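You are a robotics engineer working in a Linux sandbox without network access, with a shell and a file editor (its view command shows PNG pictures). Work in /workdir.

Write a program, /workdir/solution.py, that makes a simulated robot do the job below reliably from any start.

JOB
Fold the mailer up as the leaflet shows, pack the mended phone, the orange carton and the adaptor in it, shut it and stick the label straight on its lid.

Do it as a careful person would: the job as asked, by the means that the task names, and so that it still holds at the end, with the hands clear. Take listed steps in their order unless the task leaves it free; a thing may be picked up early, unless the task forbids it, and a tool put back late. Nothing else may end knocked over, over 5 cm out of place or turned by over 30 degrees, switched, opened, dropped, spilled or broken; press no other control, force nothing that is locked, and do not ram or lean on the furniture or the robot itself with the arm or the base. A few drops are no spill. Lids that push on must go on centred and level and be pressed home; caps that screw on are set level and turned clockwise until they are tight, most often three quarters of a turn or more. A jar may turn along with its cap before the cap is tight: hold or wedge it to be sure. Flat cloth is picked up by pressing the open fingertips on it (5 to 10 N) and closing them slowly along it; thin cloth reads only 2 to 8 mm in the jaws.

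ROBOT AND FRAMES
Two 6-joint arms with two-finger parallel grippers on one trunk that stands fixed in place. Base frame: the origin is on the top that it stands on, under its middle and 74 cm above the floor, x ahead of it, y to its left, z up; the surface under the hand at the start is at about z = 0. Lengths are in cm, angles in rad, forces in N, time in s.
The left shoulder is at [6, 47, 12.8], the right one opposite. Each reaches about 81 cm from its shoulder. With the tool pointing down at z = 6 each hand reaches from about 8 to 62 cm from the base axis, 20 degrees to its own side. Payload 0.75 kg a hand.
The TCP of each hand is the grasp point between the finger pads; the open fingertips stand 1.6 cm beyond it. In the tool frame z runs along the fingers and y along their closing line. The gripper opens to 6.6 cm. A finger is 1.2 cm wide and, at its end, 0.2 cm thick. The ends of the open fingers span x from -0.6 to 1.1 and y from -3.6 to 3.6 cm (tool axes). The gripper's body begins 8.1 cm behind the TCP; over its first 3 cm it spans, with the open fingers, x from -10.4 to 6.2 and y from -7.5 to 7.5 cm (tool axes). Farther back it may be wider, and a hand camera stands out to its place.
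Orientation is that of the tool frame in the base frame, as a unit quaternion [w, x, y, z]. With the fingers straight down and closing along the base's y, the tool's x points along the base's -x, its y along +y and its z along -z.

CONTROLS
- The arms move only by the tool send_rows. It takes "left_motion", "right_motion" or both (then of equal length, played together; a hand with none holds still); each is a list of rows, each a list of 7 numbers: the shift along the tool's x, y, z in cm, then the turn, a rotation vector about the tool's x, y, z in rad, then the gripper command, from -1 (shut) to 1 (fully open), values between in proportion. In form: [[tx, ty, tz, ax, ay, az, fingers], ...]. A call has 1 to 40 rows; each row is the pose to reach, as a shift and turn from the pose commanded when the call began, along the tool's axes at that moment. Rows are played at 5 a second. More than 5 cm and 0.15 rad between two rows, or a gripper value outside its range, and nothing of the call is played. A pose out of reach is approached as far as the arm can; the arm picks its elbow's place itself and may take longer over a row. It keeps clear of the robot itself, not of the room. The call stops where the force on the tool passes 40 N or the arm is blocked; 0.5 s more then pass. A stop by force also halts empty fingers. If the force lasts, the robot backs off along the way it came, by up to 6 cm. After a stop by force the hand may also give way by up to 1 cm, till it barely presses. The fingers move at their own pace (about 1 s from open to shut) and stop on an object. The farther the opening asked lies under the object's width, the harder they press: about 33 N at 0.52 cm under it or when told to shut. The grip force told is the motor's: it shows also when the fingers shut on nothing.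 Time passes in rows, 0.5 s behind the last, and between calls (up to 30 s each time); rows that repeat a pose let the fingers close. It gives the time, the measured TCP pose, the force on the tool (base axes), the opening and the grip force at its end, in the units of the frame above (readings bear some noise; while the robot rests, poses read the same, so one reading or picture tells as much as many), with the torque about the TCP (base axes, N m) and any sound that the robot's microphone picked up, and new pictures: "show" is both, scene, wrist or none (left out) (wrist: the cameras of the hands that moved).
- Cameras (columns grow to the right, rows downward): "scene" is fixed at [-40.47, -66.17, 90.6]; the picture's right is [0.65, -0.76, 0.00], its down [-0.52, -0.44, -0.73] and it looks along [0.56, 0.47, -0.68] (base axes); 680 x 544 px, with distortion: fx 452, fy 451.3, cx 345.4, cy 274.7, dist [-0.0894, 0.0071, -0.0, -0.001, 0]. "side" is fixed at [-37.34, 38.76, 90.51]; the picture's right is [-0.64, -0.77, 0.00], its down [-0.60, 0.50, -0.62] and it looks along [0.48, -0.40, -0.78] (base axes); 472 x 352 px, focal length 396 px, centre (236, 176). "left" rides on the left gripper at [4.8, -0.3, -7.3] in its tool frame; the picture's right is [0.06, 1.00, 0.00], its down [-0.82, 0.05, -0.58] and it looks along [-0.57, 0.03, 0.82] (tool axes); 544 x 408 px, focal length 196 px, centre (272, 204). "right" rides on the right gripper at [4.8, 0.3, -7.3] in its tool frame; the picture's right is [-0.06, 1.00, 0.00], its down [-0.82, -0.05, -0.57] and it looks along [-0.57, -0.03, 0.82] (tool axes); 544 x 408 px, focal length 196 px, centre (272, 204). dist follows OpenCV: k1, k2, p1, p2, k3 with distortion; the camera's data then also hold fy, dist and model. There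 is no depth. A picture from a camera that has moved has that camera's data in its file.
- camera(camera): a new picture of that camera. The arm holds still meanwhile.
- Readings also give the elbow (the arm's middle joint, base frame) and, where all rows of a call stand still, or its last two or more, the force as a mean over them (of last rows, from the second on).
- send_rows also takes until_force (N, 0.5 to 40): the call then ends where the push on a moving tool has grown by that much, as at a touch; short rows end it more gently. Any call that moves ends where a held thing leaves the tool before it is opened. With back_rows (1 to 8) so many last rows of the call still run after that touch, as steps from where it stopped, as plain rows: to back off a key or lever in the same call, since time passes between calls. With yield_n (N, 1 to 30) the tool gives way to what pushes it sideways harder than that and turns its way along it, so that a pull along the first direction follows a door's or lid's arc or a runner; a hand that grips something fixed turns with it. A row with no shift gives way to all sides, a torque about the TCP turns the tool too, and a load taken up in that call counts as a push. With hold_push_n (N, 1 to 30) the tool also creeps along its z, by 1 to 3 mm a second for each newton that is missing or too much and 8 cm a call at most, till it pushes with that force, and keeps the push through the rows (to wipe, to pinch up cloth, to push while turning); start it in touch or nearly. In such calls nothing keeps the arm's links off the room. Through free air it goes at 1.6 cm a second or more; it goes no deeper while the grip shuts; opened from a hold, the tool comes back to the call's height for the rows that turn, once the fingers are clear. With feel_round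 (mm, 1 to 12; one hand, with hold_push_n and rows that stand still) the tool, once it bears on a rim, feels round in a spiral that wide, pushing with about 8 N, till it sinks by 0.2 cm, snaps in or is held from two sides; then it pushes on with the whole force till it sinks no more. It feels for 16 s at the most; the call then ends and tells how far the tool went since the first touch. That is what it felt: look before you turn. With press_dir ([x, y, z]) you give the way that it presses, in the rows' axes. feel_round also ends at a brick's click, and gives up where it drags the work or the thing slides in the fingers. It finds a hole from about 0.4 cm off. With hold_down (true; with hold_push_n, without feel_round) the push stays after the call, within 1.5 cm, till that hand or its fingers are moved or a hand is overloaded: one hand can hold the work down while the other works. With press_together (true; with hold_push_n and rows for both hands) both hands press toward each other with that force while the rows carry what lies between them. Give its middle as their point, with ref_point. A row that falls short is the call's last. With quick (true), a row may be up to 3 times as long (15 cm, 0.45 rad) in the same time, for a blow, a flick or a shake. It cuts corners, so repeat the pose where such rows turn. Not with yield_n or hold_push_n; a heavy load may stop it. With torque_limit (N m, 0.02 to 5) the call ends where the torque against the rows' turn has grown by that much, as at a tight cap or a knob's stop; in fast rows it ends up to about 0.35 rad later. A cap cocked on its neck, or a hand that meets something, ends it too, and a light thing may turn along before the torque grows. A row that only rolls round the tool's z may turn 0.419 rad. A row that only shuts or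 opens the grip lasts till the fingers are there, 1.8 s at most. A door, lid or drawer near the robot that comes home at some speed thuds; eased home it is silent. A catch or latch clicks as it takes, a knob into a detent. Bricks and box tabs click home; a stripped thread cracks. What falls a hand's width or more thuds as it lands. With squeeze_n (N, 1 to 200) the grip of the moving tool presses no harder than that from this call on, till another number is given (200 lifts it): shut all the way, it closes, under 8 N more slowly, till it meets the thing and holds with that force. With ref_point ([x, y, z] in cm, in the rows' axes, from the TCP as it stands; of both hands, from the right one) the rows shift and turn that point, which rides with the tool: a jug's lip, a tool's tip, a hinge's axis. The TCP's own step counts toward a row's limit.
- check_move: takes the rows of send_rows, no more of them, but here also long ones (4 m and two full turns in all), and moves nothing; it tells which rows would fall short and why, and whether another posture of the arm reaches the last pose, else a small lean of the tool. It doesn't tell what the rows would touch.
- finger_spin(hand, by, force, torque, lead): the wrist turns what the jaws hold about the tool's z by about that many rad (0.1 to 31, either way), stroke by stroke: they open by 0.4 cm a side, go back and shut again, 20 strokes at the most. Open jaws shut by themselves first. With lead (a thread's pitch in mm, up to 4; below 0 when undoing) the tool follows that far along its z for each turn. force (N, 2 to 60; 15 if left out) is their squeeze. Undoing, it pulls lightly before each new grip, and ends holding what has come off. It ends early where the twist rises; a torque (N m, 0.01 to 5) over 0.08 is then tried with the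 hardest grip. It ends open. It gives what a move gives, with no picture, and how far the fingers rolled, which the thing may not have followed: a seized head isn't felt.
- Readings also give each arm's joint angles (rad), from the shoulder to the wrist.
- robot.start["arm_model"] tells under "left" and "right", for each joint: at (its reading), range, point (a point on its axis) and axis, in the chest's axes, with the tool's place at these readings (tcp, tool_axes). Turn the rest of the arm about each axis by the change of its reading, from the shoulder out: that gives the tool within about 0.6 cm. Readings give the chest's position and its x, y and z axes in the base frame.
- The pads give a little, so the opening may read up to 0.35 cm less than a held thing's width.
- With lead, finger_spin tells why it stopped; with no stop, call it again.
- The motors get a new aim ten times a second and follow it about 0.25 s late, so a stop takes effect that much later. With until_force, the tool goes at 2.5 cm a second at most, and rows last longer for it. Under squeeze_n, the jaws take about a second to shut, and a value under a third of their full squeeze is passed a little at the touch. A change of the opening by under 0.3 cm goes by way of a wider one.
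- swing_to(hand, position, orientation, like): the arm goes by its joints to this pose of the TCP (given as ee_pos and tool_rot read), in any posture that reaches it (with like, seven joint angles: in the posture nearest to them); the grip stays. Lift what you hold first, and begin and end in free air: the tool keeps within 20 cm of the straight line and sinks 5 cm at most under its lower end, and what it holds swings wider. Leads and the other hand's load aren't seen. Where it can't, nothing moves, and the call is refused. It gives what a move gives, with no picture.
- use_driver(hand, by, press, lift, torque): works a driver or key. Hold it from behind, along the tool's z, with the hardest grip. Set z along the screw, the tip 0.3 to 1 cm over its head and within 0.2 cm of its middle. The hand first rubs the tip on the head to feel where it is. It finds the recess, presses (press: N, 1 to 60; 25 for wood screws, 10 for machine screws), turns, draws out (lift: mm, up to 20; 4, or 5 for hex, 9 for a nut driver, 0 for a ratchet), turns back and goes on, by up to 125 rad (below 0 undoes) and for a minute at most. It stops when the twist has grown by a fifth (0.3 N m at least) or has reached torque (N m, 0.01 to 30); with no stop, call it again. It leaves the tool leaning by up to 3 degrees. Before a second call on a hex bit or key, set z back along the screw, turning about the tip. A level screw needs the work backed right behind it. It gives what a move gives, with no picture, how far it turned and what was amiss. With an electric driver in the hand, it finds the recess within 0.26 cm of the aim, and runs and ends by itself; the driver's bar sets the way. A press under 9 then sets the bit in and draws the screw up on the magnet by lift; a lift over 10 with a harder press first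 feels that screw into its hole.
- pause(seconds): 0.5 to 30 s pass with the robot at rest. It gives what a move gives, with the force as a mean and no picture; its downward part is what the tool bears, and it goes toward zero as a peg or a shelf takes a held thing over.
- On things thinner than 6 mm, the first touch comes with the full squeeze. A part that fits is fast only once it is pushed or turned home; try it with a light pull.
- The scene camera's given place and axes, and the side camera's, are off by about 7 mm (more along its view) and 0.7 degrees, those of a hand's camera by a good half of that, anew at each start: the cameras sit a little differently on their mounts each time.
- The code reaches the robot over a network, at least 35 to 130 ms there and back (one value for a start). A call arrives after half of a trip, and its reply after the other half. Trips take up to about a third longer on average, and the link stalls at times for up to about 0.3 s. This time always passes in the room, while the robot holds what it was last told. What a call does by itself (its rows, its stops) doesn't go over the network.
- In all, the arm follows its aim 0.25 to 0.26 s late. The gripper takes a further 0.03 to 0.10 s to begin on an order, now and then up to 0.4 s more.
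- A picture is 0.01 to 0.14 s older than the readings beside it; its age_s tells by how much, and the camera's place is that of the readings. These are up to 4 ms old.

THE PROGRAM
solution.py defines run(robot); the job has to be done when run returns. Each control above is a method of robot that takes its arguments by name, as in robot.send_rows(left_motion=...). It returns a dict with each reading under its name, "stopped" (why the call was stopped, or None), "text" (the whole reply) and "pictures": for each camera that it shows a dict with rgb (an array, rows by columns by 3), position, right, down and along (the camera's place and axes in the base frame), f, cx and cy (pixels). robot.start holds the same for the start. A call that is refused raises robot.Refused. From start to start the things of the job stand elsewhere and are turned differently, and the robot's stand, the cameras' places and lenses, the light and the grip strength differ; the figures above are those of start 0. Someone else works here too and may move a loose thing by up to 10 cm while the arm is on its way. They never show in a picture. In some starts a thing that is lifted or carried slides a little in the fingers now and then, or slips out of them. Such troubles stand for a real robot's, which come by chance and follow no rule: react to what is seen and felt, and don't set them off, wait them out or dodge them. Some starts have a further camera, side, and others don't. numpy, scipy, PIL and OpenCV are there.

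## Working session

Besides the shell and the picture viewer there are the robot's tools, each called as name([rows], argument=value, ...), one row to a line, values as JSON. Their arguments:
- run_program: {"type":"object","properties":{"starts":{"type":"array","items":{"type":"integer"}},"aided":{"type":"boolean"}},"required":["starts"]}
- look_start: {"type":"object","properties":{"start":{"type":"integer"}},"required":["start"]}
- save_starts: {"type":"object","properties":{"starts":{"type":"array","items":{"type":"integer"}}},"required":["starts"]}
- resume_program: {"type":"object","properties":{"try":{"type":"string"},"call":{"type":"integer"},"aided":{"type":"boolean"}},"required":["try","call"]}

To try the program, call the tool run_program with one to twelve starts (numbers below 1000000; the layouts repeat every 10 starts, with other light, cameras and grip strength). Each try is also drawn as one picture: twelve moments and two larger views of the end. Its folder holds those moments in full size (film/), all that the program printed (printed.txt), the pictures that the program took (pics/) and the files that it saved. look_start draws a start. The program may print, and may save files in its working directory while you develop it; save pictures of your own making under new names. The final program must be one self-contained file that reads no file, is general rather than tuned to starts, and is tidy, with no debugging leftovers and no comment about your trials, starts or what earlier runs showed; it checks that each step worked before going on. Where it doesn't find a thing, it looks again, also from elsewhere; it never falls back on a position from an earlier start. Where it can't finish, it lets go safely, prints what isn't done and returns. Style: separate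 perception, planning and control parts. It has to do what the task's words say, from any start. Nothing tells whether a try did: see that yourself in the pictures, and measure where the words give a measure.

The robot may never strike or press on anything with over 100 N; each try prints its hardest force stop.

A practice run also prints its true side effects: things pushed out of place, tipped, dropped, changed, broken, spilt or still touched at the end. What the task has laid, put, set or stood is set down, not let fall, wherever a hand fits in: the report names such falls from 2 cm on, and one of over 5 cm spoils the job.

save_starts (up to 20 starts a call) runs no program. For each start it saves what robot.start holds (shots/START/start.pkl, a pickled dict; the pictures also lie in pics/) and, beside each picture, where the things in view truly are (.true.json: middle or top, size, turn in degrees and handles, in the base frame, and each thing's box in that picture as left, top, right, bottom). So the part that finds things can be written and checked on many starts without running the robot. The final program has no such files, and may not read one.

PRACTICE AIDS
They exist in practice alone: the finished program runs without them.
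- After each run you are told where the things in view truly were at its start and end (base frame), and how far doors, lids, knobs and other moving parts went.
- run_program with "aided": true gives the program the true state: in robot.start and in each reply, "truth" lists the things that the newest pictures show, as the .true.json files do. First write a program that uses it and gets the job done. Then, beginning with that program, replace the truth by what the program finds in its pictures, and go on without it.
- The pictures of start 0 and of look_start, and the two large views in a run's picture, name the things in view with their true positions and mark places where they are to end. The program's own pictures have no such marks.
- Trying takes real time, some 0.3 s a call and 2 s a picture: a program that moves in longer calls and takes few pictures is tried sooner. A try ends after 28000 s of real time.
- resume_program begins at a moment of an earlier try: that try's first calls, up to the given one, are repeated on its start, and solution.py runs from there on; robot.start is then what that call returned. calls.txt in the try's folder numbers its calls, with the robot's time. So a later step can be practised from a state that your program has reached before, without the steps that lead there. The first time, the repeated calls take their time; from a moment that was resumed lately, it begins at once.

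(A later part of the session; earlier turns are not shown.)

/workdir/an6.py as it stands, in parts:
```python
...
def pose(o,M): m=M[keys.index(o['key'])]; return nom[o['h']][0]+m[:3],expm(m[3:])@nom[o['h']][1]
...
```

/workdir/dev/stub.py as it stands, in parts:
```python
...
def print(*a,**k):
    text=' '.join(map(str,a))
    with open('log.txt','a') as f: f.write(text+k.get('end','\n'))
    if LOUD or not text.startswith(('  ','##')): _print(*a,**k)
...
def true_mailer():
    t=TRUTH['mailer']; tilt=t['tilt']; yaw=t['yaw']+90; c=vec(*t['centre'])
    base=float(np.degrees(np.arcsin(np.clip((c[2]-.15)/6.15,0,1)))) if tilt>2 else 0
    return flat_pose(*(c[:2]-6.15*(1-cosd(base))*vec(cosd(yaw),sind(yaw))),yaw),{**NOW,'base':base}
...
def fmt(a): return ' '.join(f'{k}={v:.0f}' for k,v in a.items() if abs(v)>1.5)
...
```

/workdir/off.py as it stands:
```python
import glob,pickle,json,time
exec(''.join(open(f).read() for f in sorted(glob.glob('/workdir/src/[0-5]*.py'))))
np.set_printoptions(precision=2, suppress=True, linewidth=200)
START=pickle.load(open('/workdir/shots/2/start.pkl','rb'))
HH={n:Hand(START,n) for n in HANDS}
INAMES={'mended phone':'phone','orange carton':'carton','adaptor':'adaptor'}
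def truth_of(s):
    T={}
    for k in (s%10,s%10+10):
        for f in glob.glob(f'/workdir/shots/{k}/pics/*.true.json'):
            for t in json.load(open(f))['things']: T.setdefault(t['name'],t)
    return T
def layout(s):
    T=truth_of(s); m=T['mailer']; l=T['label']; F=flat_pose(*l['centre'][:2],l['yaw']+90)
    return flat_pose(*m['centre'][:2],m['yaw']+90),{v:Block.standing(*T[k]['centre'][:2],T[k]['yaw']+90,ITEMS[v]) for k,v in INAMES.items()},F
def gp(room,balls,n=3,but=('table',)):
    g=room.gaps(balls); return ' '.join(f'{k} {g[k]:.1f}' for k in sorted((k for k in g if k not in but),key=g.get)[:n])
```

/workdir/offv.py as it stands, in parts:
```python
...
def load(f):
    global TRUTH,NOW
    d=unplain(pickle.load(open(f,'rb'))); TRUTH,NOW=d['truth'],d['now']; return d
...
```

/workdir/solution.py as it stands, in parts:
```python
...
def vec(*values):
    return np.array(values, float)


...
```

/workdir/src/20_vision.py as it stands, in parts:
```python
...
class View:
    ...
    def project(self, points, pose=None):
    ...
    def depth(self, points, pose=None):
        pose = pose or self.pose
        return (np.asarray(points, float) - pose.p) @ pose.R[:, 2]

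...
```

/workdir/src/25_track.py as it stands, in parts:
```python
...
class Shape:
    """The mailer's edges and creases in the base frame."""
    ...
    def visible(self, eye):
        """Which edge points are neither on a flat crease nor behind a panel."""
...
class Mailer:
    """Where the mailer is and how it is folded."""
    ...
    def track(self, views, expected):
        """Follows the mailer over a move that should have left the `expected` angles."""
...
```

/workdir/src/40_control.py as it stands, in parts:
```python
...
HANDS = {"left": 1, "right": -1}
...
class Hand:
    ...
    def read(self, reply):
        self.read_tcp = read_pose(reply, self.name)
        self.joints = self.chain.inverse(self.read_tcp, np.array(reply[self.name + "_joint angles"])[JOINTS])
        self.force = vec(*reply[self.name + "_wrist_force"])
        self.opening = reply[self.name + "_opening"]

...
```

```bash
cd /workdir; cp /tmp/e1.py dev/e_track.py; cat > /tmp/v1.py <<'E'
exec(open('/workdir/offv.py').read())
import sys
rows=[]
for a in sys.argv[1:]:
    run,c=a.split(':'); d=load(glob.glob(f'/workdir/runs/{run}/obs_{int(c):04d}_*.pkl')[0]); P,A=true_mailer()
    M=Mailer(); M.__dict__.update(d['mailer']); M.track(d['views'],*(d['args'] or [{}])); r=[]
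    print(a,fmt(M.angles),'\n',fmt(A))
    for v in d['views']:
        if v.name=='side': continue
        k=1 if v.name in HANDS else 4; im=cv2.resize(v.rgb[...,::-1],None,fx=k,fy=k,interpolation=cv2.INTER_CUBIC)
        S=Shape(M.pose,M.angles); vis=S.visible(v.pose.p)&(v.depth(S.points)>2)
        for p in (v.project(S.points[vis])+.5)*k-.5: cv2.circle(im,tuple(np.clip(p,-9,9999).astype(int).tolist()),1,(0,255,0),-1)
        if k>1:
            c0=(v.project(P@vec(0,0,5))*k).astype(int); im=im[c0[1]-204:c0[1]+204,c0[0]-220:c0[0]+220]
        r.append(im if k>1 else im[:,52:492])
    rows.append(np.hstack(r))
cv2.imwrite('/workdir/pics/a.png',np.vstack(rows))
E
python3 /tmp/v1.py 098_start103:467 098_start106:512
```

```text
098_start103:467 front=85 back=91 lid=82 tuck=86 outerL=90 topL=84 innerL=96 frontearL=89 backearL=90 wingL=94 outerR=92 topR=84 innerR=95 frontearR=90 backearR=89 wingR=92 
 lid=91 back=91 tuck=88 wingR=92 wingL=94 backearR=90 backearL=90 innerL=96 topL=83 outerL=90 outerR=90 innerR=96 topR=84 front=84 frontearL=90 frontearR=90
098_start106:512 front=85 back=90 lid=91 tuck=86 outerL=92 topL=81 innerL=99 frontearL=90 backearL=90 wingL=92 outerR=88 topR=86 innerR=94 frontearR=90 backearR=90 wingR=91 
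 outerR=90 backearR=90 back=91 topR=86 wingL=92 frontearR=90 innerR=94 front=84 wingR=92 lid=91 backearL=90 tuck=88 innerL=99 outerL=90 topL=81 frontearL=90
```

View /workdir/pics/a.png

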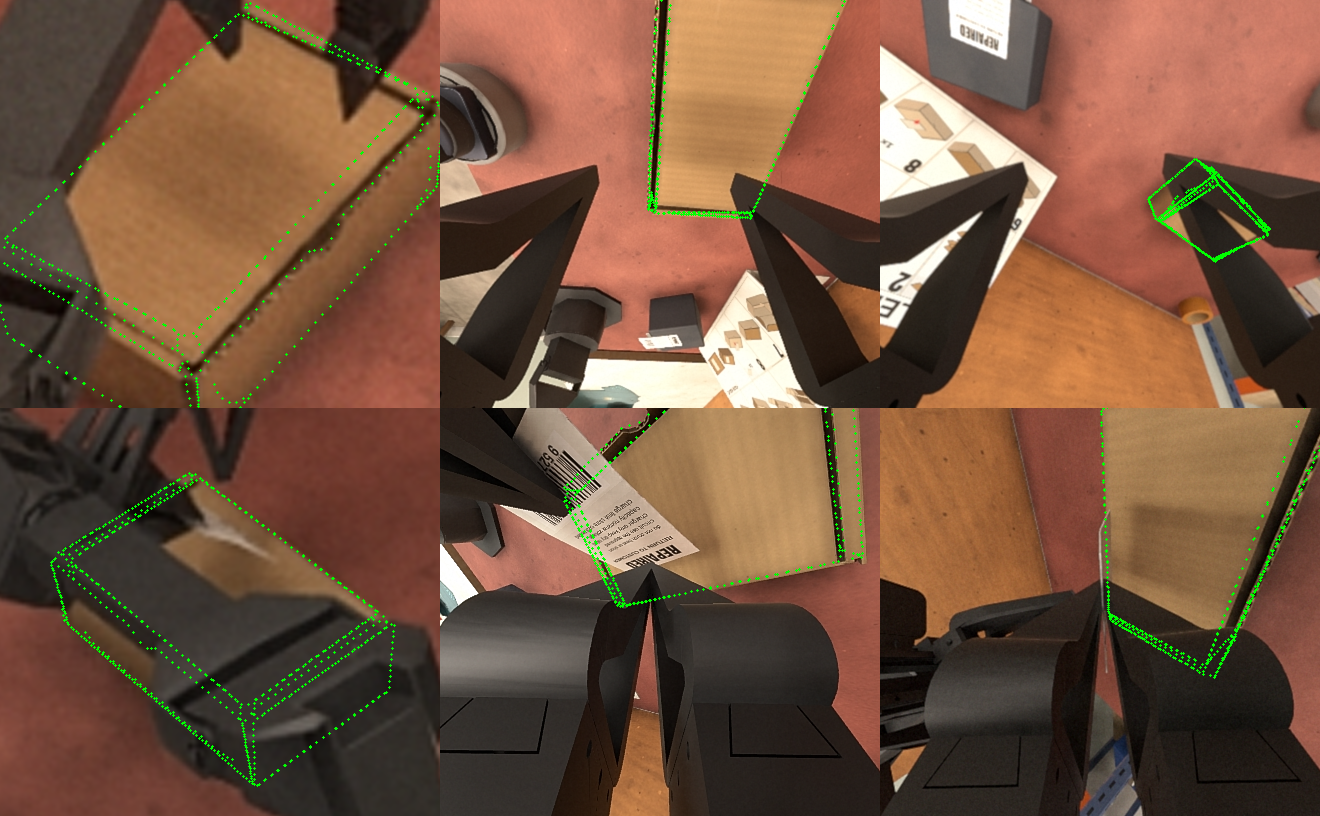

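```bash
cd /workdir && ls && wc -l src/* dev/* && cat src/00_head.py src/10_model.py
```

```text
an1.py
an2.py
an3.py
an4.py
an5.py
an6.py
an7.py
an8.py
dev
geo.py
lay.py
mk.sh
mkj.sh
mont.py
off.py
offv.py
pics
rect0.py
runs
shots
show.py
show_truth.py
solution.py
src
src_old
start0
t1.py
   115 src/00_head.py
   228 src/10_model.py
   260 src/20_vision.py
   175 src/25_track.py
   151 src/30_planning.py
   337 src/35_moves.py
   186 src/40_control.py
   638 src/50_job.py
    60 dev/base.py
    46 dev/col.py
   139 dev/dbg.py
    22 dev/e1.py
    14 dev/e10.py
    20 dev/e11.py
    16 dev/e12.py
     4 dev/e13.py
    19 dev/e14.py
    26 dev/e15.py
    27 dev/e16.py
    21 dev/e17.py
    24 dev/e18.py
    15 dev/e19.py
    19 dev/e2.py
    14 dev/e20.py
    15 dev/e21.py
    14 dev/e22.py
    22 dev/e23.py
    25 dev/e24.py
    17 dev/e25.py
     4 dev/e26.py
     6 dev/e27.py
     9 dev/e28.py
    12 dev/e29.py
    30 dev/e3.py
     9 dev/e30.py
     6 dev/e31.py
     4 dev/e32.py
     9 dev/e33.py
     3 dev/e34.py
     3 dev/e35.py
     3 dev/e36.py
     4 dev/e37.py
    18 dev/e38.py
     4 dev/e39.py
    12 dev/e4.py
     3 dev/e40.py
    14 dev/e41.py
    17 dev/e42.py
    14 dev/e5.py
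    17 dev/e6.py
    24 dev/e7.py
    29 dev/e8.py
    14 dev/e9.py
    26 dev/e_track.py
    30 dev/kin.py
    56 dev/model.py
   295 dev/steps.py
   152 dev/stub.py
    14 dev/x1.py
    22 dev/x2.py
    15 dev/x3.py
    22 dev/x4.py
  3569 total
"""Fold a roll-end mailer, pack three things in it, shut it and label it.

The file has six parts: geometry, models, perception, planning, control and the job.
Lengths are in cm, forces in N, panel angles in degrees, joint angles in rad.
"""
import re
from functools import cached_property, partial
from itertools import product

import cv2
import numpy as np
from scipy.ndimage import map_coordinates
from scipy.spatial.distance import cdist
from scipy.spatial.transform import Rotation


class Failed(Exception):
    """A step could not be done."""


# =============================================================================
# Geometry
# =============================================================================

EX, EY, EZ = np.eye(3)


def vec(*values):
    return np.array(values, float)


def unit(v):
    v = np.asarray(v, float)
    return v / np.linalg.norm(v)


def expm(rotvec):
    """Rotation matrix of a rotation vector."""
    angle = np.sqrt(rotvec @ rotvec)
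    if angle < 1e-12:
        return np.eye(3)
    x, y, z = rotvec / angle
    k = np.array([[0, -z, y], [z, 0, -x], [-y, x, 0]])
    return np.eye(3) + np.sin(angle) * k + (1 - np.cos(angle)) * k @ k


def logm(matrix):
    """Rotation vector of a rotation matrix."""
    return Rotation.from_matrix(matrix).as_rotvec()


def turn(axis, degrees):
    return expm(unit(axis) * np.radians(degrees))


def sind(degrees):
    return np.sin(np.radians(degrees))


def cosd(degrees):
    return np.cos(np.radians(degrees))


def heading(v):
    return np.degrees(np.arctan2(v[1], v[0]))


def wrap(degrees, period=360.0):
    return (degrees + period / 2) % period - period / 2


class Pose:
    """A rigid transform: rotation R, then shift p."""

    def __init__(self, p=(0, 0, 0), R=np.eye(3)):
        self.p, self.R = np.array(p, float), np.array(R, float)

    def __matmul__(self, other):
        if isinstance(other, Pose):
            return Pose(self.p + self.R @ other.p, self.R @ other.R)
        return np.asarray(other, float) @ self.R.T + self.p

    def inv(self):
        return Pose(-self.R.T @ self.p, self.R.T)

    def shifted(self, shift):
        return Pose(self.p + shift, self.R)

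    def nudged(self, delta):
        """Shifted by delta[:3] and turned about its own origin by delta[3:]."""
        return Pose(self.p + delta[:3], expm(delta[3:]) @ self.R)

    def minus(self, other):
        """The nudge that takes the other pose to this one."""
        return np.r_[self.p - other.p, logm(self.R @ other.R.T)]

    @property
    def yaw(self):
        return heading(self.R[:, 0])


def flat_pose(x, y, yaw, z=0.0):
    return Pose((x, y, z), turn(EZ, yaw))


def hinge(point, axis, degrees):
    """The transform that turns about a line."""
    rot = turn(axis, degrees)
    return Pose(point - rot @ np.asarray(point, float), rot)


def jacobian(function, x, step=1e-5):
    value = function(x)
    return value, np.array([(function(x + d) - value) / step for d in np.eye(len(x)) * step]).T


# =============================================================================
# Models: the mailer, the gripper and the arms
# =============================================================================

# The mailer's frame has its origin under the middle of the base, x (u) towards
# the lid, y (v) to the left and z up.
CARD = 0.3
HALF_DEPTH, HALF_WIDTH, WALL = 6.15, 10.3, 7.1
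LID_LENGTH, LID_HALF_WIDTH = 11.95, 9.2
SIDES = {"L": 1, "R": -1}


def _make_panels():
    """name: (parent, point on the crease, its axis, outline in the flat blank).

    The base's own angle tips the whole mailer up about the base's back edge.
    """
    panels = {
        "base": (None, (6.15, 0), (0, 1), [(-6.15, -10.3), (6.15, -10.3), (6.15, 10.3), (-6.15, 10.3)]),
        "front": ("base", (-6.15, 0), (0, 1),
                  [(-6.15, -10), (-6.15, 10), (-13.25, 10), (-13.25, 1.1), (-12.5, 0.8),
                   (-12.15, 0), (-12.5, -0.8), (-13.25, -1.1), (-13.25, -10)]),
        "back": ("base", (6.15, 0), (0, -1), [(6.15, -10), (13.25, -10), (13.25, 10), (6.15, 10)]),
        "lid": ("back", (13.25, 0), (0, -1), [(13.25, -9.2), (25.2, -9.2), (25.2, 9.2), (13.25, 9.2)]),
        "tuck": ("lid", (25.2, 0), (0, -1),
                 [(25.2, -8.8), (29.9, -8.8), (31.25, -8.2), (31.8, -6.8), (31.8, 6.8),
                  (31.25, 8.2), (29.9, 8.8), (25.2, 8.8)]),
    }
    ear = [(6.5, 10), (13.0, 10), (12.85, 13.2), (11.45, 15.7), (6.9, 15.7), (6.5, 15.2)]
    wing = [(13.6, 9.2), (24.5, 9.2), (22.4, 15.4), (18.6, 15.4), (16.6, 14.2), (15.1, 12.75), (14.1, 11.2)]
    for side, s in SIDES.items():
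        def add(name, parent, crease, outline, su=1):
            mirrored = [(su * u, s * v) for u, v in outline][::s * su]
            panels[name + side] = (parent, (0, s * crease), (s, 0), mirrored)
        add("outer", "base", 10.3, [(-6.27, 10.3), (6.27, 10.3), (6.27, 17.4), (-6.27, 17.4)])
        add("top", "outer" + side, 17.4, [(-5.85, 17.4), (5.85, 17.4), (5.85, 18.1), (-5.85, 18.1)])
        add("inner", "top" + side, 18.1, [(-5.85, 18.1), (5.85, 18.1), (5.55, 24.95), (-5.55, 24.95)])
        add("frontear", "front", 10.0, ear, -1)
        add("backear", "back", 10.0, ear)
        add("wing", "lid", 9.2, wing)
    return panels


PANELS = _make_panels()
OUTLINES = {name: np.array([(u, v, CARD / 2) for u, v in panel[3]]) for name, panel in PANELS.items()}


def panel_poses(angles):
    """For each panel the transform from the flat blank to its folded place."""
    poses = {}
    for name, (parent, point, axis, _) in PANELS.items():
        poses[name] = poses[parent] if parent else Pose()
        if angles.get(name):
            poses[name] = poses[name] @ hinge(vec(*point, CARD / 2), vec(*axis, 0), angles[name])
    return poses


def _edge_samples():
    """Points along all panels' outlines, with the edge's direction, its outside and its panel's number."""
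    rows = []
    for k, outline in enumerate(OUTLINES.values()):
        for a, b in zip(outline, np.roll(outline, -1, 0)):
            count = round(np.linalg.norm(b - a) / 0.6)
            rows += [(a + (b - a) * (i + 0.5) / count, unit(b - a), k) for i in range(count)]
    points, along, owner = (np.array(column) for column in zip(*rows))
    return points, along, np.cross(along, EZ), owner


EDGE_POINTS, EDGE_ALONG, EDGE_OUTWARD, EDGE_OWNER = _edge_samples()


def _distance_map(outline, cell=0.1, border=8):
    """The distance from a panel on a grid in its plane, the grid's first corner and its cell."""
    corner = outline[:, :2].min(0) - border
    outside = np.ones(((outline[:, :2].max(0) + border - corner) / cell).astype(int)[::-1], np.uint8)
    cv2.fillPoly(outside, [((outline[:, :2] - corner) / cell).round().astype(np.int32)], 0)
    return cv2.distanceTransform(outside, cv2.DIST_L2, 5) * cell, corner, cell


DISTANCE_MAPS = {name: _distance_map(outline) for name, outline in OUTLINES.items()}


def beside_panel(name, points):
    """How far points of the flat blank's frame lie beside a panel, seen from above."""
    distances, corner, cell = DISTANCE_MAPS[name]
    index = np.clip((points[..., :2] - corner) / cell + 0.5, 0, vec(*distances.shape[::-1]) - 1).astype(int)
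    return distances[index[..., 1], index[..., 0]]


def folded_edges(angles):
    """The panels' edge points in the mailer's frame."""
    poses = panel_poses(angles).values()
    return np.vstack([pose @ EDGE_POINTS[EDGE_OWNER == k] for k, pose in enumerate(poses)])


# Length, width and height of the things to pack, of the label and of its feeder.
ITEMS = {"phone": vec(11.4, 4.8, 1.6), "carton": vec(6.6, 4.6, 1.6), "adaptor": vec(6.4, 3.8, 2.1)}
LABEL = vec(9.0, 6.0, 0.0)
FEEDER = vec(12.0, 12.0, 7.5)
FEEDER_BEHIND_LABEL = 3.8


class Block:
    """A box, by the pose of its middle and its size."""

    def __init__(self, pose, size):
        self.pose, self.size = pose, vec(*size)

    @staticmethod
    def standing(x, y, yaw, size):
        return Block(flat_pose(x, y, yaw, size[2] / 2), size)

    def corners(self):
        return self.pose @ (np.array(list(product((-0.5, 0.5), repeat=3))) * self.size)

    def distances(self, points):
        beyond = np.abs(self.pose.inv() @ points) - self.size / 2
        return np.linalg.norm(np.maximum(beyond, 0), axis=-1) + np.minimum(beyond.max(-1), 0)

    def balls(self):
        """Balls that fill a flat block."""
        radius = self.size[2] / 2 + 0.2
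        x, y = (np.linspace(radius - 0.2 - side / 2, side / 2 - radius + 0.2, int(side / 2) + 1) for side in self.size[:2])
        centres = self.pose @ np.array([(a, b, 0) for a in x for b in y])
        return np.c_[centres, np.full(len(centres), radius)]


# Poses of a hand are those of its tip: the point between the fingers' ends.
TIP = Pose((0.23, 0, 1.65))
FULL_OPENING = 6.6
FINGER_HALF_WIDTH, FINGER_END = 0.5, 0.23


def tool_axes(along, camera_side):
    """Tool axes with the fingers along one direction and the camera towards another."""
    z = unit(along)
    x = unit(camera_side - z * (z @ camera_side))
    return np.column_stack([x, np.cross(z, x), z])


DOWN = tool_axes(-EZ, -EX)
JOINTS = [0, 1, 3, 4, 5, 6]
JOINT_STIFFNESS = vec(8000, 26500, 22700, 1000, 3700, 1040)  # N cm / rad


class Chain:
    """An arm's nominal kinematics, as its motors read it."""

    def __init__(self, start, hand):
        model, chest = start["arm_model"][hand], vec(*start["chest position"])
        self.home = np.array(model["at"])[JOINTS]
        self.limits = np.array(model["range"])[JOINTS]
        self.points = np.array(model["point"])[JOINTS] + chest
        self.axes = np.array([unit(a) for a in np.array(model["axis"])[JOINTS]])
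        self.tcp = Pose(chest + model["tcp"], Rotation.from_matrix(np.array(model["tool_axes"]).T).as_matrix())

    def links(self, q):
        """The TCP's pose, and a point and the axis of each joint."""
        rot, shift, points, axes = np.eye(3), np.zeros(3), [], []
        for point, axis, angle in zip(self.points, self.axes, q - self.home):
            points.append(rot @ point + shift)
            axes.append(rot @ axis)
            step = expm(axis * angle)
            shift = shift + rot @ (point - step @ point)
            rot = rot @ step
        return Pose(shift, rot) @ self.tcp, np.array(points), np.array(axes)

    def forward(self, q):
        return self.links(q)[0]

    def inverse(self, goal, seed):
        q = np.array(seed, float)
        for _ in range(80):
            pose, points, axes = self.links(q)
            error = goal.minus(pose) * [1, 1, 1, 20, 20, 20]
            if np.abs(error).max() < 1e-3:
                break
            jac = np.vstack([np.cross(axes, pose.p - points).T, 20 * axes.T])
            step = np.linalg.solve(jac.T @ jac + 0.01 * np.eye(6), jac.T @ error)
            q += step * min(1.0, 0.3 / np.abs(step).max())
        return q

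    def sag_and_play(self, q):
        """Per joint: how far it hangs from its aim, and half the width of its dead band."""
        pose, points, axes = self.links(q)
        lever = np.einsum("ij,ij->i", axes, np.cross(pose @ vec(-1, 0, -11) - points, -EZ))
        sag = vec(0, 0.38 * lever[1], 9.7, 1.1 * lever[3], 0.4 * lever[4], 0)
        play = vec(1.8, 0.29 * abs(lever[1]), 9.0, 3.6, 4.2, 4.5)
        return sag / 1000, play / 1000

    def deflection(self, q, force, depth):
        """How far each joint's aim has to lead it for the hand to push with this force, so far behind its tip."""
        pose, points, axes = self.links(q)
        return np.cross(axes, pose @ (TIP.p - depth * EZ) - points) @ force / JOINT_STIFFNESS


class ArmModel:
    """Where an arm's tip and camera truly are at given motor readings.

    The 17 calibration values are the joints' offsets, a shift and tilt of the
    arm's foot, and the error of the camera's mount.
    """

    SPREAD = np.r_[[0.015] * 3, [0.04] * 3, [0.25] * 3, [0.005] * 2, [0.6, 0.6, 1.0], [0.006] * 3]

    def __init__(self, chain, mount):
        self.chain, self.nominal_mount = chain, mount
        self.values = np.zeros(17)

    def foot(self, values):
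        rot, point = expm(np.r_[values[9:11], 0]), self.chain.points[0]
        return Pose(point - rot @ point + values[6:9], rot)

    def tcp(self, q, values):
        return self.foot(values) @ self.chain.forward(q + values[:6])

    def tip(self, q):
        return self.tcp(q, self.values) @ TIP

    def camera(self, q, values=None):
        values = self.values if values is None else values
        return self.tcp(q, values) @ self.nominal_mount.nudged(values[11:])

    def joints_for(self, tip, seed):
        offsets = self.values[:6]
        return self.chain.inverse(self.foot(self.values).inv() @ tip @ TIP.inv(), seed + offsets) - offsets
```

```bash
cd /workdir && cat src/20_vision.py src/25_track.py
```

```text
# =============================================================================
# Perception
# =============================================================================

CARD_OVER_TABLE = 0.36  # in log(green / red)


class View:
    """A picture with its lens, its camera's pose and a few colour measures."""

    def __init__(self, picture, name):
        self.name, self.rgb = name, picture["rgb"]
        self.joints = self.opening = None
        axes = np.array([picture["right"], picture["down"], picture["along"]], float).T
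        self.pose = Pose(picture["position"], Rotation.from_matrix(axes).as_matrix())
        self.focal = vec(picture["f"], picture.get("fy", picture["f"]))
        self.centre = vec(picture["cx"], picture["cy"]) - 0.5
        self.dist = None if picture.get("dist") is None else np.array(picture["dist"], float)
        smooth = cv2.GaussianBlur(self.rgb.astype(np.float32), (0, 0), 0.7) + 4
        self.red = smooth[..., 0]
        self.green = np.log(smooth[..., 1] / self.red)
        self.blue = np.log(smooth[..., 2] / self.red)

    @cached_property
    def not_red(self):
        """Near 0 on the red table and near 1 on all else, be it card, robot or thing."""
        return np.clip((2 * self.green - self.blue + 0.32) / 0.34, 0, 1)

    @cached_property
    def table(self):
        return (self.not_red < 0.45) & (self.red > 50)

    @cached_property
    def yellow(self):
        """log(green / blue), more than the table's."""
        yellow = self.green - self.blue
        return yellow - (np.median(yellow[self.table]) if self.table.sum() > 2000 else 0.18)

    @cached_property
    def card(self):
        return (self.not_red > 0.6) & (self.yellow > 0.08) & (self.red > 55)

    def project(self, points, pose=None):
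        pose = pose or self.pose
        local = (np.asarray(points, float) - pose.p) @ pose.R
        x = local[..., :2] / np.maximum(local[..., 2:], 0.3)
        if self.dist is not None:
            k1, k2, p1, p2, k3 = self.dist
            r2 = np.minimum((x * x).sum(-1, keepdims=True), 2.0)
            x = (x * (1 + k1 * r2 + k2 * r2 ** 2 + k3 * r2 ** 3)
                 + 2 * x[..., :1] * x[..., 1:] * [p1, p2] + (r2 + 2 * x * x) * [p2, p1])
        return x * self.focal + self.centre

    def depth(self, points, pose=None):
        pose = pose or self.pose
        return (np.asarray(points, float) - pose.p) @ pose.R[:, 2]

    def normals(self, points, along, outward, pose=None):
        """Pixels of edge points, and the edges' outward normals in the picture."""
        pixels = self.project(points, pose)
        tangent = self.project(points + 0.05 * along, pose) - pixels
        tangent /= np.linalg.norm(tangent, axis=1, keepdims=True) + 1e-9
        normal = np.c_[tangent[:, 1], -tangent[:, 0]]
        side = ((self.project(points + 0.05 * outward, pose) - pixels) * normal).sum(1)
        return pixels, normal * np.sign(side)[:, None]


def sample(image, pixels, outside=np.nan):
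    return map_coordinates(image, [pixels[..., 1], pixels[..., 0]], order=1, cval=outside)


def best_step(response, offsets):
    """For each row of edge responses: the strongest one's offset, and its strength."""
    rows = np.arange(len(response))
    liking = np.exp(-0.5 * (offsets / offsets[-1]) ** 2)
    k = np.clip((response * liking).argmax(1), 1, len(offsets) - 2)
    a, b, c = response[rows, k - 1], response[rows, k], response[rows, k + 1]
    fraction = np.clip(0.5 * (a - c) / np.minimum(a - 2 * b + c, -1e-6), -1, 1)
    return offsets[k] + fraction * (offsets[1] - offsets[0]), b


def robust_fit(residuals, x, noise, prior_information, rounds=4):
    """Gauss-Newton with outliers played down and a zero-mean prior on x."""
    for _ in range(rounds):
        r, jac = jacobian(residuals, x)
        weight = 0.25 / noise ** 2 / (1 + (r / (2 * noise)) ** 2) ** 2
        information = jac.T @ (jac * weight[:, None])
        x = x - np.linalg.solve(information + prior_information, jac.T @ (weight * r) + prior_information @ x)
    return x, information, residuals(x)


# ---- the hand camera's mount, from the fingers that it sees ----

def finger_edges(opening):
    """Points on the fingers' outlines in the TCP frame, with the edges' directions and outsides."""
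    rows = []
    for s in (1, -1):
        inner, outer = opening / 2 + 0.05, opening / 2 + FINGER_END
        rows += [((x, s * inner, 0), (1, 0, 0), (0, -s, 1)) for x in np.linspace(-0.25, 0.25, 5)]
        for start, along, outward, length in (((-0.5, s * inner, 0), (-0.306, s * 0.073, -1), (-1, -s, 0), 3.5),
                                              ((0.5, s * outer, 0), (0.233, s * 0.343, -1), (1, s * 0.3, 0.5), 2.5)):
            rows += [(start + t * vec(*along), along, outward) for t in np.linspace(0.4, length, 10)]
    points, along, outward = (np.array(column, float) for column in zip(*rows))
    return TIP @ points, along, outward


def fit_mount(views, mount):
    """The mount's error, from pictures taken with the fingers open."""
    view = views[0]
    red = np.max([v.red for v in views], axis=0)
    points, along, outward = finger_edges(view.opening)
    prior = np.diag(ArmModel.SPREAD[11:] ** -2.0)
    best = None
    for lead in (0.0, 1.3, -1.3):
        x = np.r_[lead * mount.R[:, 2], 0, 0, 0]
        for reach, noise in ((30, 8), (24, 4), (12, 2), (6, 1), (3, 0.5), (3, 0.3)):
            pixels, normal = view.normals(points, along, outward, mount.nudged(x))
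            offsets = np.arange(-reach - 1, reach + 1.1, 0.5)
            profile = sample(red, pixels[:, None] + normal[:, None] * offsets[:, None], 0)
            offset, strength = best_step(profile[:, 4:] - profile[:, :-4], offsets[2:-2])
            found, normal = pixels + normal * offset[:, None], normal * (strength > 20)[:, None]
            x, _, r = robust_fit(lambda d: ((view.project(points, mount.nudged(d)) - found) * normal).sum(1),
                                 x, noise, prior)
        share = np.mean((np.abs(r) < 0.8) & (strength > 20))
        if best is None or share > best[1]:
            best = x, share
    return best


# ---- the flat blank ----

def top_view(view, centre, half, scale, z):
    """Pixels of the picture that show a square of the plane at height z."""
    ticks = np.arange(-half, half, 1 / scale)
    grid = np.stack(np.broadcast_arrays(centre[0] + ticks[None, :], centre[1] + ticks[:, None], z), -1)
    pixels = view.project(grid)
    pixels[view.depth(grid) < 2] = -10
    return pixels


def table_tone(green):
    """The table's log(green / red), from a mix of table and card pixels."""
    bins = np.arange(-1.0, 0.3, 0.02)
    counts = np.convolve(np.histogram(green, bins)[0], [1, 2, 3, 2, 1], "same").astype(float)
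    gap = round(CARD_OVER_TABLE / 0.02)
    return bins[np.argmax(counts[:-gap] * (counts[gap:] + 0.01 * counts.max()))] + 0.01


def find_blank(views):
    """The flat blank's rough pose, by sliding its shape over the table. Also how well it fits."""
    centre, half, scale, size = vec(26, -4), 56, 2, 34
    evidence = 0
    for view in views:
        pixels = top_view(view, centre, half, scale, CARD)
        green, red = sample(view.green, pixels), sample(view.red, pixels, 0)
        lit = (red > 80) & np.isfinite(green)
        near = lit[(half - 28) * scale:(half + 28) * scale, (half - 28) * scale:(half + 28) * scale]
        if near.sum() < 2000:
            continue
        green = green - table_tone(green[(half - 28) * scale:(half + 28) * scale,
                                         (half - 28) * scale:(half + 28) * scale][near])
        evidence = evidence + lit * ((np.abs(green - CARD_OVER_TABLE) < 0.1) * 1.0 - (np.abs(green) < 0.15))
    best = None
    for yaw in np.arange(-180, 180, 3.0):
        shape = np.zeros((2 * size * scale + 1,) * 2, np.uint8)
        for outline in OUTLINES.values():
            corners = ((flat_pose(size, size, yaw) @ outline)[:, :2] * scale * 16).round().astype(np.int32)
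            cv2.fillPoly(shape, [corners], 1, shift=4)
        template = 2.0 * shape - cv2.dilate(shape, np.ones((13, 13)))
        scores = cv2.matchTemplate(np.float32(evidence), np.float32(template), cv2.TM_CCORR)
        _, score, _, place = cv2.minMaxLoc(scores)
        score /= np.abs(template).sum() * len(views)
        if best is None or score > best[1]:
            best = flat_pose(*(centre - half + size + vec(*place) / scale), yaw), score
    return best


ON_RIM = np.all([beside_panel(name, EDGE_POINTS + 0.7 * EDGE_OUTWARD) > 0 for name in PANELS], axis=0)


def fit_camera_to_blank(view, guess, spread):
    """The camera's pose in the flat blank's frame, the information on it, and the edge points matched."""
    rim, along, outward = EDGE_POINTS[ON_RIM], EDGE_ALONG[ON_RIM], EDGE_OUTWARD[ON_RIM]
    prior = np.diag(np.repeat([spread, spread / 25], 3) ** -2.0)
    x = np.zeros(6)
    for reach, noise in ((36, 10), (24, 6), (16, 3), (8, 1.5), (5, 0.7), (3, 0.4)):
        if reach > 8 + 20 * spread:
            continue
        pose = guess.nudged(x)
        points = rim - np.outer(np.sign(((pose.p - rim) * outward).sum(1)), EZ) * CARD / 2
        pixels, normal = view.normals(points, along, outward, pose)
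        offsets = np.arange(-reach - 3, reach + 3.1, 0.5)
        line = pixels[:, None] + normal[:, None] * offsets[:, None]
        green, red = sample(view.green, line), sample(view.red, line, 0)
        drop = green[:, :-12] - green[:, 12:]
        plausible = (red[:, :-12] > 90) & (red[:, 12:] > 70) & (drop > 0.2) & (drop < 0.52)
        offset, strength = best_step(np.where(plausible, green[:, 4:-8] - green[:, 8:-4], 0), offsets[6:-6])
        good = (strength > 0.1) & (view.depth(points, pose) > 3)
        if good.sum() < 30:
            return guess, np.zeros((6, 6)), 0
        found = pixels + normal * offset[:, None]
        x, information, r = robust_fit(
            lambda d: ((view.project(points[good], guess.nudged(d)) - found[good]) * normal[good]).sum(1),
            x, noise, prior)
    return guess.nudged(x), information, int((np.abs(r) < 1).sum())


class Calibration:
    """Joint estimate of both arms' errors and of the blank's pose, from pictures of the blank."""

    def __init__(self, models, blank):
        self.models, self.blank = models, blank
        self.mounts, self.sightings, self.misfits = {}, [], []

    def add_hand(self, hand, views):
        """Takes in a hand camera's pictures. Tells whether they agree with the estimate."""
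        model = self.models[hand]
        error, share = fit_mount(views, model.nominal_mount)
        if share > 0.6:
            self.mounts[hand] = model.values[11:] = error
        for view in views:
            guess = self.blank.inv() @ model.camera(view.joints)
            pose, information, matched = fit_camera_to_blank(view, guess, 1.0 if self.sightings else 2.0)
            if matched >= 50:
                floor = np.diag(np.repeat([0.04, 0.0015], 3) ** 2)
                whitening = np.linalg.cholesky(np.linalg.inv(np.linalg.inv(information + 1e-3 * np.eye(6)) + floor)).T
                self.sightings.append((hand, view.joints, pose, whitening))
                self.misfits = self.solve()
        good = sum(sighting[0] == hand and misfit < 3 for sighting, misfit in zip(self.sightings, self.misfits))
        return share > 0.6 and good >= len(views) - 1

    def fixed_camera(self, view):
        """A fixed camera's corrected pose."""
        pose, _, _ = fit_camera_to_blank(view, self.blank.inv() @ view.pose, 0.7)
        return self.blank @ pose

    def solve(self):
        """Updates the models and the blank's pose; gives each sighting's misfit in standard deviations."""
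        hands = list(self.models)

        def residuals(x):
            values = dict(zip(hands, x[3:].reshape(2, -1)))
            to_blank = flat_pose(*x[:3]).inv()
            seen = [whitening @ (to_blank @ self.models[hand].camera(joints, values[hand])).minus(pose)
                    for hand, joints, pose, whitening in self.sightings]
            mounts = [(values[hand][11:] - error) / np.repeat([0.04, 0.004], 3) for hand, error in self.mounts.items()]
            return np.concatenate(seen + mounts)

        x = np.r_[self.blank.p[:2], self.blank.yaw, np.concatenate([m.values for m in self.models.values()])]
        prior = np.diag(np.r_[[1e-6] * 3, np.tile(ArmModel.SPREAD ** -2.0, 2)])
        for tolerance in (100, 30, 8, 3, 3):
            r, jac = jacobian(residuals, x)
            weight = 1 / (1 + (r / tolerance) ** 2)
            x = x - np.linalg.solve(jac.T @ (jac * weight[:, None]) + prior, jac.T @ (weight * r) + prior @ x)
        self.blank = flat_pose(*x[:3])
        for hand, values in zip(hands, x[3:].reshape(2, -1)):
            self.models[hand].values = values.copy()
        return np.sqrt((r[:6 * len(self.sightings)].reshape(-1, 6) ** 2).mean(1))



# ---- the mailer, in any state of folding ----

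TABLE_CORNERS = np.array([(-3, -60, 0), (56, -60, 0), (56, 58, 0), (-3, 58, 0)], float)
NAMES = list(PANELS)


def lineage(name):
    return [name] + lineage(PANELS[name][0]) if name else []


# Which panels a crease carries, and for each edge point the panel next to it in the flat blank.
CARRIES = np.array([[crease in lineage(name) for name in NAMES] for crease in NAMES])
EDGE_PROBES = EDGE_POINTS + 0.7 * EDGE_OUTWARD
EDGE_NEIGHBOUR = np.argmin([beside_panel(name, EDGE_PROBES) for name in NAMES], axis=0)


def fill_outline(image, view, points, scale):
    """Paints a flat polygon, given by many points on its outline."""
    pixels = view.project(points[view.depth(points) > 0.5])
    if len(pixels) > 2:
        cv2.fillPoly(image, [(((pixels + 0.5) / scale - 0.5) * 8).astype(np.int32)], 1, shift=3)


class Silhouette:
    """A small picture of where a view shows card (+) and where it shows the table (-), in cm² a pixel."""

    def __init__(self, view):
        self.view = view
        self.scale, self.area = (4, 0.08) if view.name in HANDS else (2, 0.25)
        height, width = view.red.shape
        before_table = np.zeros((height, width), np.uint8)
        rim = np.linspace(TABLE_CORNERS, np.roll(TABLE_CORNERS, -1, 0), 150, axis=1).reshape(-1, 3)
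        fill_outline(before_table, view, rim, 1)
        evidence = (view.card & (view.yellow < 0.5)) * np.float32(before_table) - view.table
        self.evidence = self.area * cv2.resize(evidence, (width // self.scale, height // self.scale), interpolation=cv2.INTER_AREA)

    def covered(self, edges):
        mask = np.zeros(self.evidence.shape, np.uint8)
        for points in np.split(edges, np.flatnonzero(np.diff(EDGE_OWNER)) + 1):
            fill_outline(mask, self.view, points, self.scale)
        return mask

    def score(self, edges):
        return self.evidence[self.covered(edges) > 0].sum()

    def misfit(self, edges):
        """The area that is clearly not as these edges say."""
        mask, margin = self.covered(edges), np.ones((3, 3))
        return (np.maximum(-self.evidence, 0)[cv2.erode(mask, margin) > 0].sum()
                + np.maximum(cv2.erode(self.evidence, margin), 0)[cv2.dilate(mask, margin) == 0].sum())


class Shape:
    """The mailer's edges and creases in the base frame."""

    def __init__(self, pose, angles):
        self.poses = [pose @ panel for panel in panel_poses(angles).values()]
        self.turns, self.shifts = np.array([p.R for p in self.poses]), np.array([p.p for p in self.poses])
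        self.points = self.carry(EDGE_POINTS, EDGE_OWNER)
        self.along, self.outward = (self.carry(v, EDGE_OWNER) - self.shifts[EDGE_OWNER] for v in (EDGE_ALONG, EDGE_OUTWARD))
        self.across = self.turns[EDGE_OWNER, :, 2]

    def carry(self, points, panels):
        return np.einsum("nij,nj->ni", self.turns[panels], points) + self.shifts[panels]

    def visible(self, eye):
        """Which edge points are neither on a flat crease nor behind a panel."""
        seen = ON_RIM | (np.linalg.norm(self.carry(EDGE_PROBES, EDGE_NEIGHBOUR) - self.carry(EDGE_PROBES, EDGE_OWNER), axis=1) > 0.3)
        for name, pose in zip(NAMES, self.poses):
            start, ends = pose.inv() @ eye - CARD / 2 * EZ, pose.inv() @ self.points - CARD / 2 * EZ
            behind = ends[:, 2] * np.sign(start[2]) < -0.1
            hits = start + (ends[behind] - start) * (start[2] / (start[2] - ends[behind, 2]))[:, None]
            seen[behind] &= beside_panel(name, hits) > 0
        return seen

    def motions(self):
        """How each edge point moves for a degree more in each crease."""
        creases = [(pose @ vec(*point, CARD / 2), pose.R @ vec(*axis, 0)) for pose, (_, point, axis, _) in zip(self.poses, PANELS.values())]
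        return np.array([np.radians(np.cross(axis, self.points - point)) * carries[EDGE_OWNER, None]
                         for (point, axis), carries in zip(creases, CARRIES)])


def match_edges(view, camera, shape, reach):
    """Looks for the mailer's edges within `reach` cm of where they should be.

    Gives the numbers of the points found, the direction in which each tells
    something, how far off it is that way, and its trust.
    """
    chosen = np.flatnonzero(shape.visible(camera.p) & (view.depth(shape.points, camera) > 3))
    points, along, outward, across = (v[chosen] for v in (shape.points, shape.along, shape.outward, shape.across))
    rays = points - camera.p
    way = np.cross(along, rays)
    way *= (np.sign((way * outward).sum(1)) / np.linalg.norm(way, axis=1))[:, None]
    points = points + across * CARD / 2 * np.sign((way * across).sum(1))[:, None]
    pixels, normal = view.normals(points, along, way, camera)
    per_cm = ((view.project(points + 0.05 * way, camera) - pixels) * normal).sum(1) / 0.05
    pitch = np.maximum(0.5, per_cm * reach / 24)
    steps = np.arange(-30, 31)
    line = pixels[:, None] + normal[:, None] * (pitch[:, None] * steps)[..., None]
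    not_red, light = sample(view.not_red, line, 0), np.log(sample(view.red, line, 1))
    card, table = sample(np.float32(view.card), line, 0) > 0.5, sample(np.float32(view.table), line, 0) > 0.5
    outline = (not_red[:, 4:-8] - not_red[:, 8:-4]) * (card[:, :-12] & table[:, 12:])
    shading = np.minimum(np.abs(light[:, 4:-8] - light[:, 8:-4]), 0.3) * (card[:, :-12] & card[:, 12:])
    near = np.exp(-0.5 * (pitch[:, None] * steps[6:-6] / np.maximum(per_cm * reach, 2)[:, None]) ** 4)
    step, strength = best_step(np.maximum(outline, shading) * near, steps[6:-6])
    trust = np.where((outline * near).max(1, initial=0) > 0.2, 1.0, 0.3) * (strength > 0.08) / (0.1 ** 2 + (0.6 / per_cm) ** 2)
    keep = (trust > 0) & (np.linalg.norm(np.cross(along, rays), axis=1) > 0.3 * np.linalg.norm(rays, axis=1))
    return chosen[keep], way[keep], (step * pitch / per_cm)[keep], trust[keep]


def fit_shape(views, pose, angles, spreads, reaches=(1.5, 1.0, 0.6, 0.4, 0.3)):
    """Pose and angles that fit the pictures' edges best. Each camera may be a little off, too."""
    camera_spreads = [np.repeat((0.12, 0.004) if view.name in HANDS else (0.06, 0.0005), 3) for view in views]
    prior = np.diag(np.concatenate([(1.5, 1.5, 0.1, 0.01, 0.01, 0.08), [spreads[name] for name in NAMES], *camera_spreads]) ** -2.0)
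    start, count = np.array([angles.get(name, 0.0) for name in NAMES]), 6 + len(NAMES)
    x = np.zeros(len(prior))
    for reach in reaches:
        place = pose.nudged(x[:6])
        shape = Shape(place, dict(zip(NAMES, start + x[6:count])))
        motions, rows = shape.motions(), []
        for k, view in enumerate(views):
            own = slice(count + 6 * k, count + 6 * k + 6)
            camera = view.pose.nudged(x[own])
            found, way, off, trust = match_edges(view, camera, shape, reach)
            jac = np.zeros((len(found), len(x)))
            jac[:, :6] = np.c_[way, np.cross(shape.points[found] - place.p, way)]
            jac[:, 6:count] = np.einsum("kni,ni->nk", motions[:, found], way)
            jac[:, own] = -np.c_[way, np.cross(shape.points[found] - camera.p, way)]
            rows.append((jac, off, trust))
        jac, off, trust = (np.concatenate(column) for column in zip(*rows))
        step = np.zeros(len(x))
        for tolerance in (reach, 0.6 * reach, 0.4 * reach, 0.4 * reach):
            weight = 0.3 * trust / (1 + ((off - jac @ step) / tolerance) ** 2) ** 2 / (1 + (reach / 0.6) ** 2)
            step = np.linalg.solve(jac.T @ (jac * weight[:, None]) + prior, jac.T @ (weight * off) - prior @ x)
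        x += step
    place = pose.nudged(x[:6])
    return flat_pose(*place.p[:2], place.yaw), dict(zip(NAMES, start + x[6:count]))


class Mailer:
    """Where the mailer is and how it is folded."""

    def __init__(self):
        self.pose, self.angles = None, {}

    def score(self, silhouettes, pose=None, **angles):
        edges = (pose or self.pose) @ folded_edges({**self.angles, **angles})
        return sum(silhouette.score(edges) for silhouette in silhouettes)

    def misfit(self, silhouettes):
        edges = self.pose @ folded_edges(self.angles)
        return np.mean([each.misfit(edges) for each in silhouettes if each.view.name not in HANDS])

    def sweep(self, silhouettes, name, low, high):
        """Takes another angle for a panel where that explains the pictures clearly better."""
        now = self.angles.get(name, 0.0)
        self.angles[name] = max([now, *np.arange(low, high, 5.0)], key=lambda angle: self.score(
            silhouettes, **{name: angle}) - min(abs(angle - now) / 4, 8))

    def refine(self, views, loose=()):
        spreads = {name: 10 if name in loose else 2.5 for name in NAMES}
        self.pose, self.angles = fit_shape(views, self.pose, self.angles, spreads)

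    def track(self, views, expected):
        """Follows the mailer over a move that should have left the `expected` angles."""
        silhouettes = [Silhouette(view) for view in views]
        before = {name: self.angles.get(name, 0.0) for name in expected}
        self.angles.update(expected)
        self.refine(views, expected)
        for name in sorted(expected, key=NAMES.index):
            self.sweep(silhouettes, name, min(before[name], expected[name]) - 10, max(before[name], expected[name]) + 20)
        self.refine(views, expected)
        return self.misfit(silhouettes)
```

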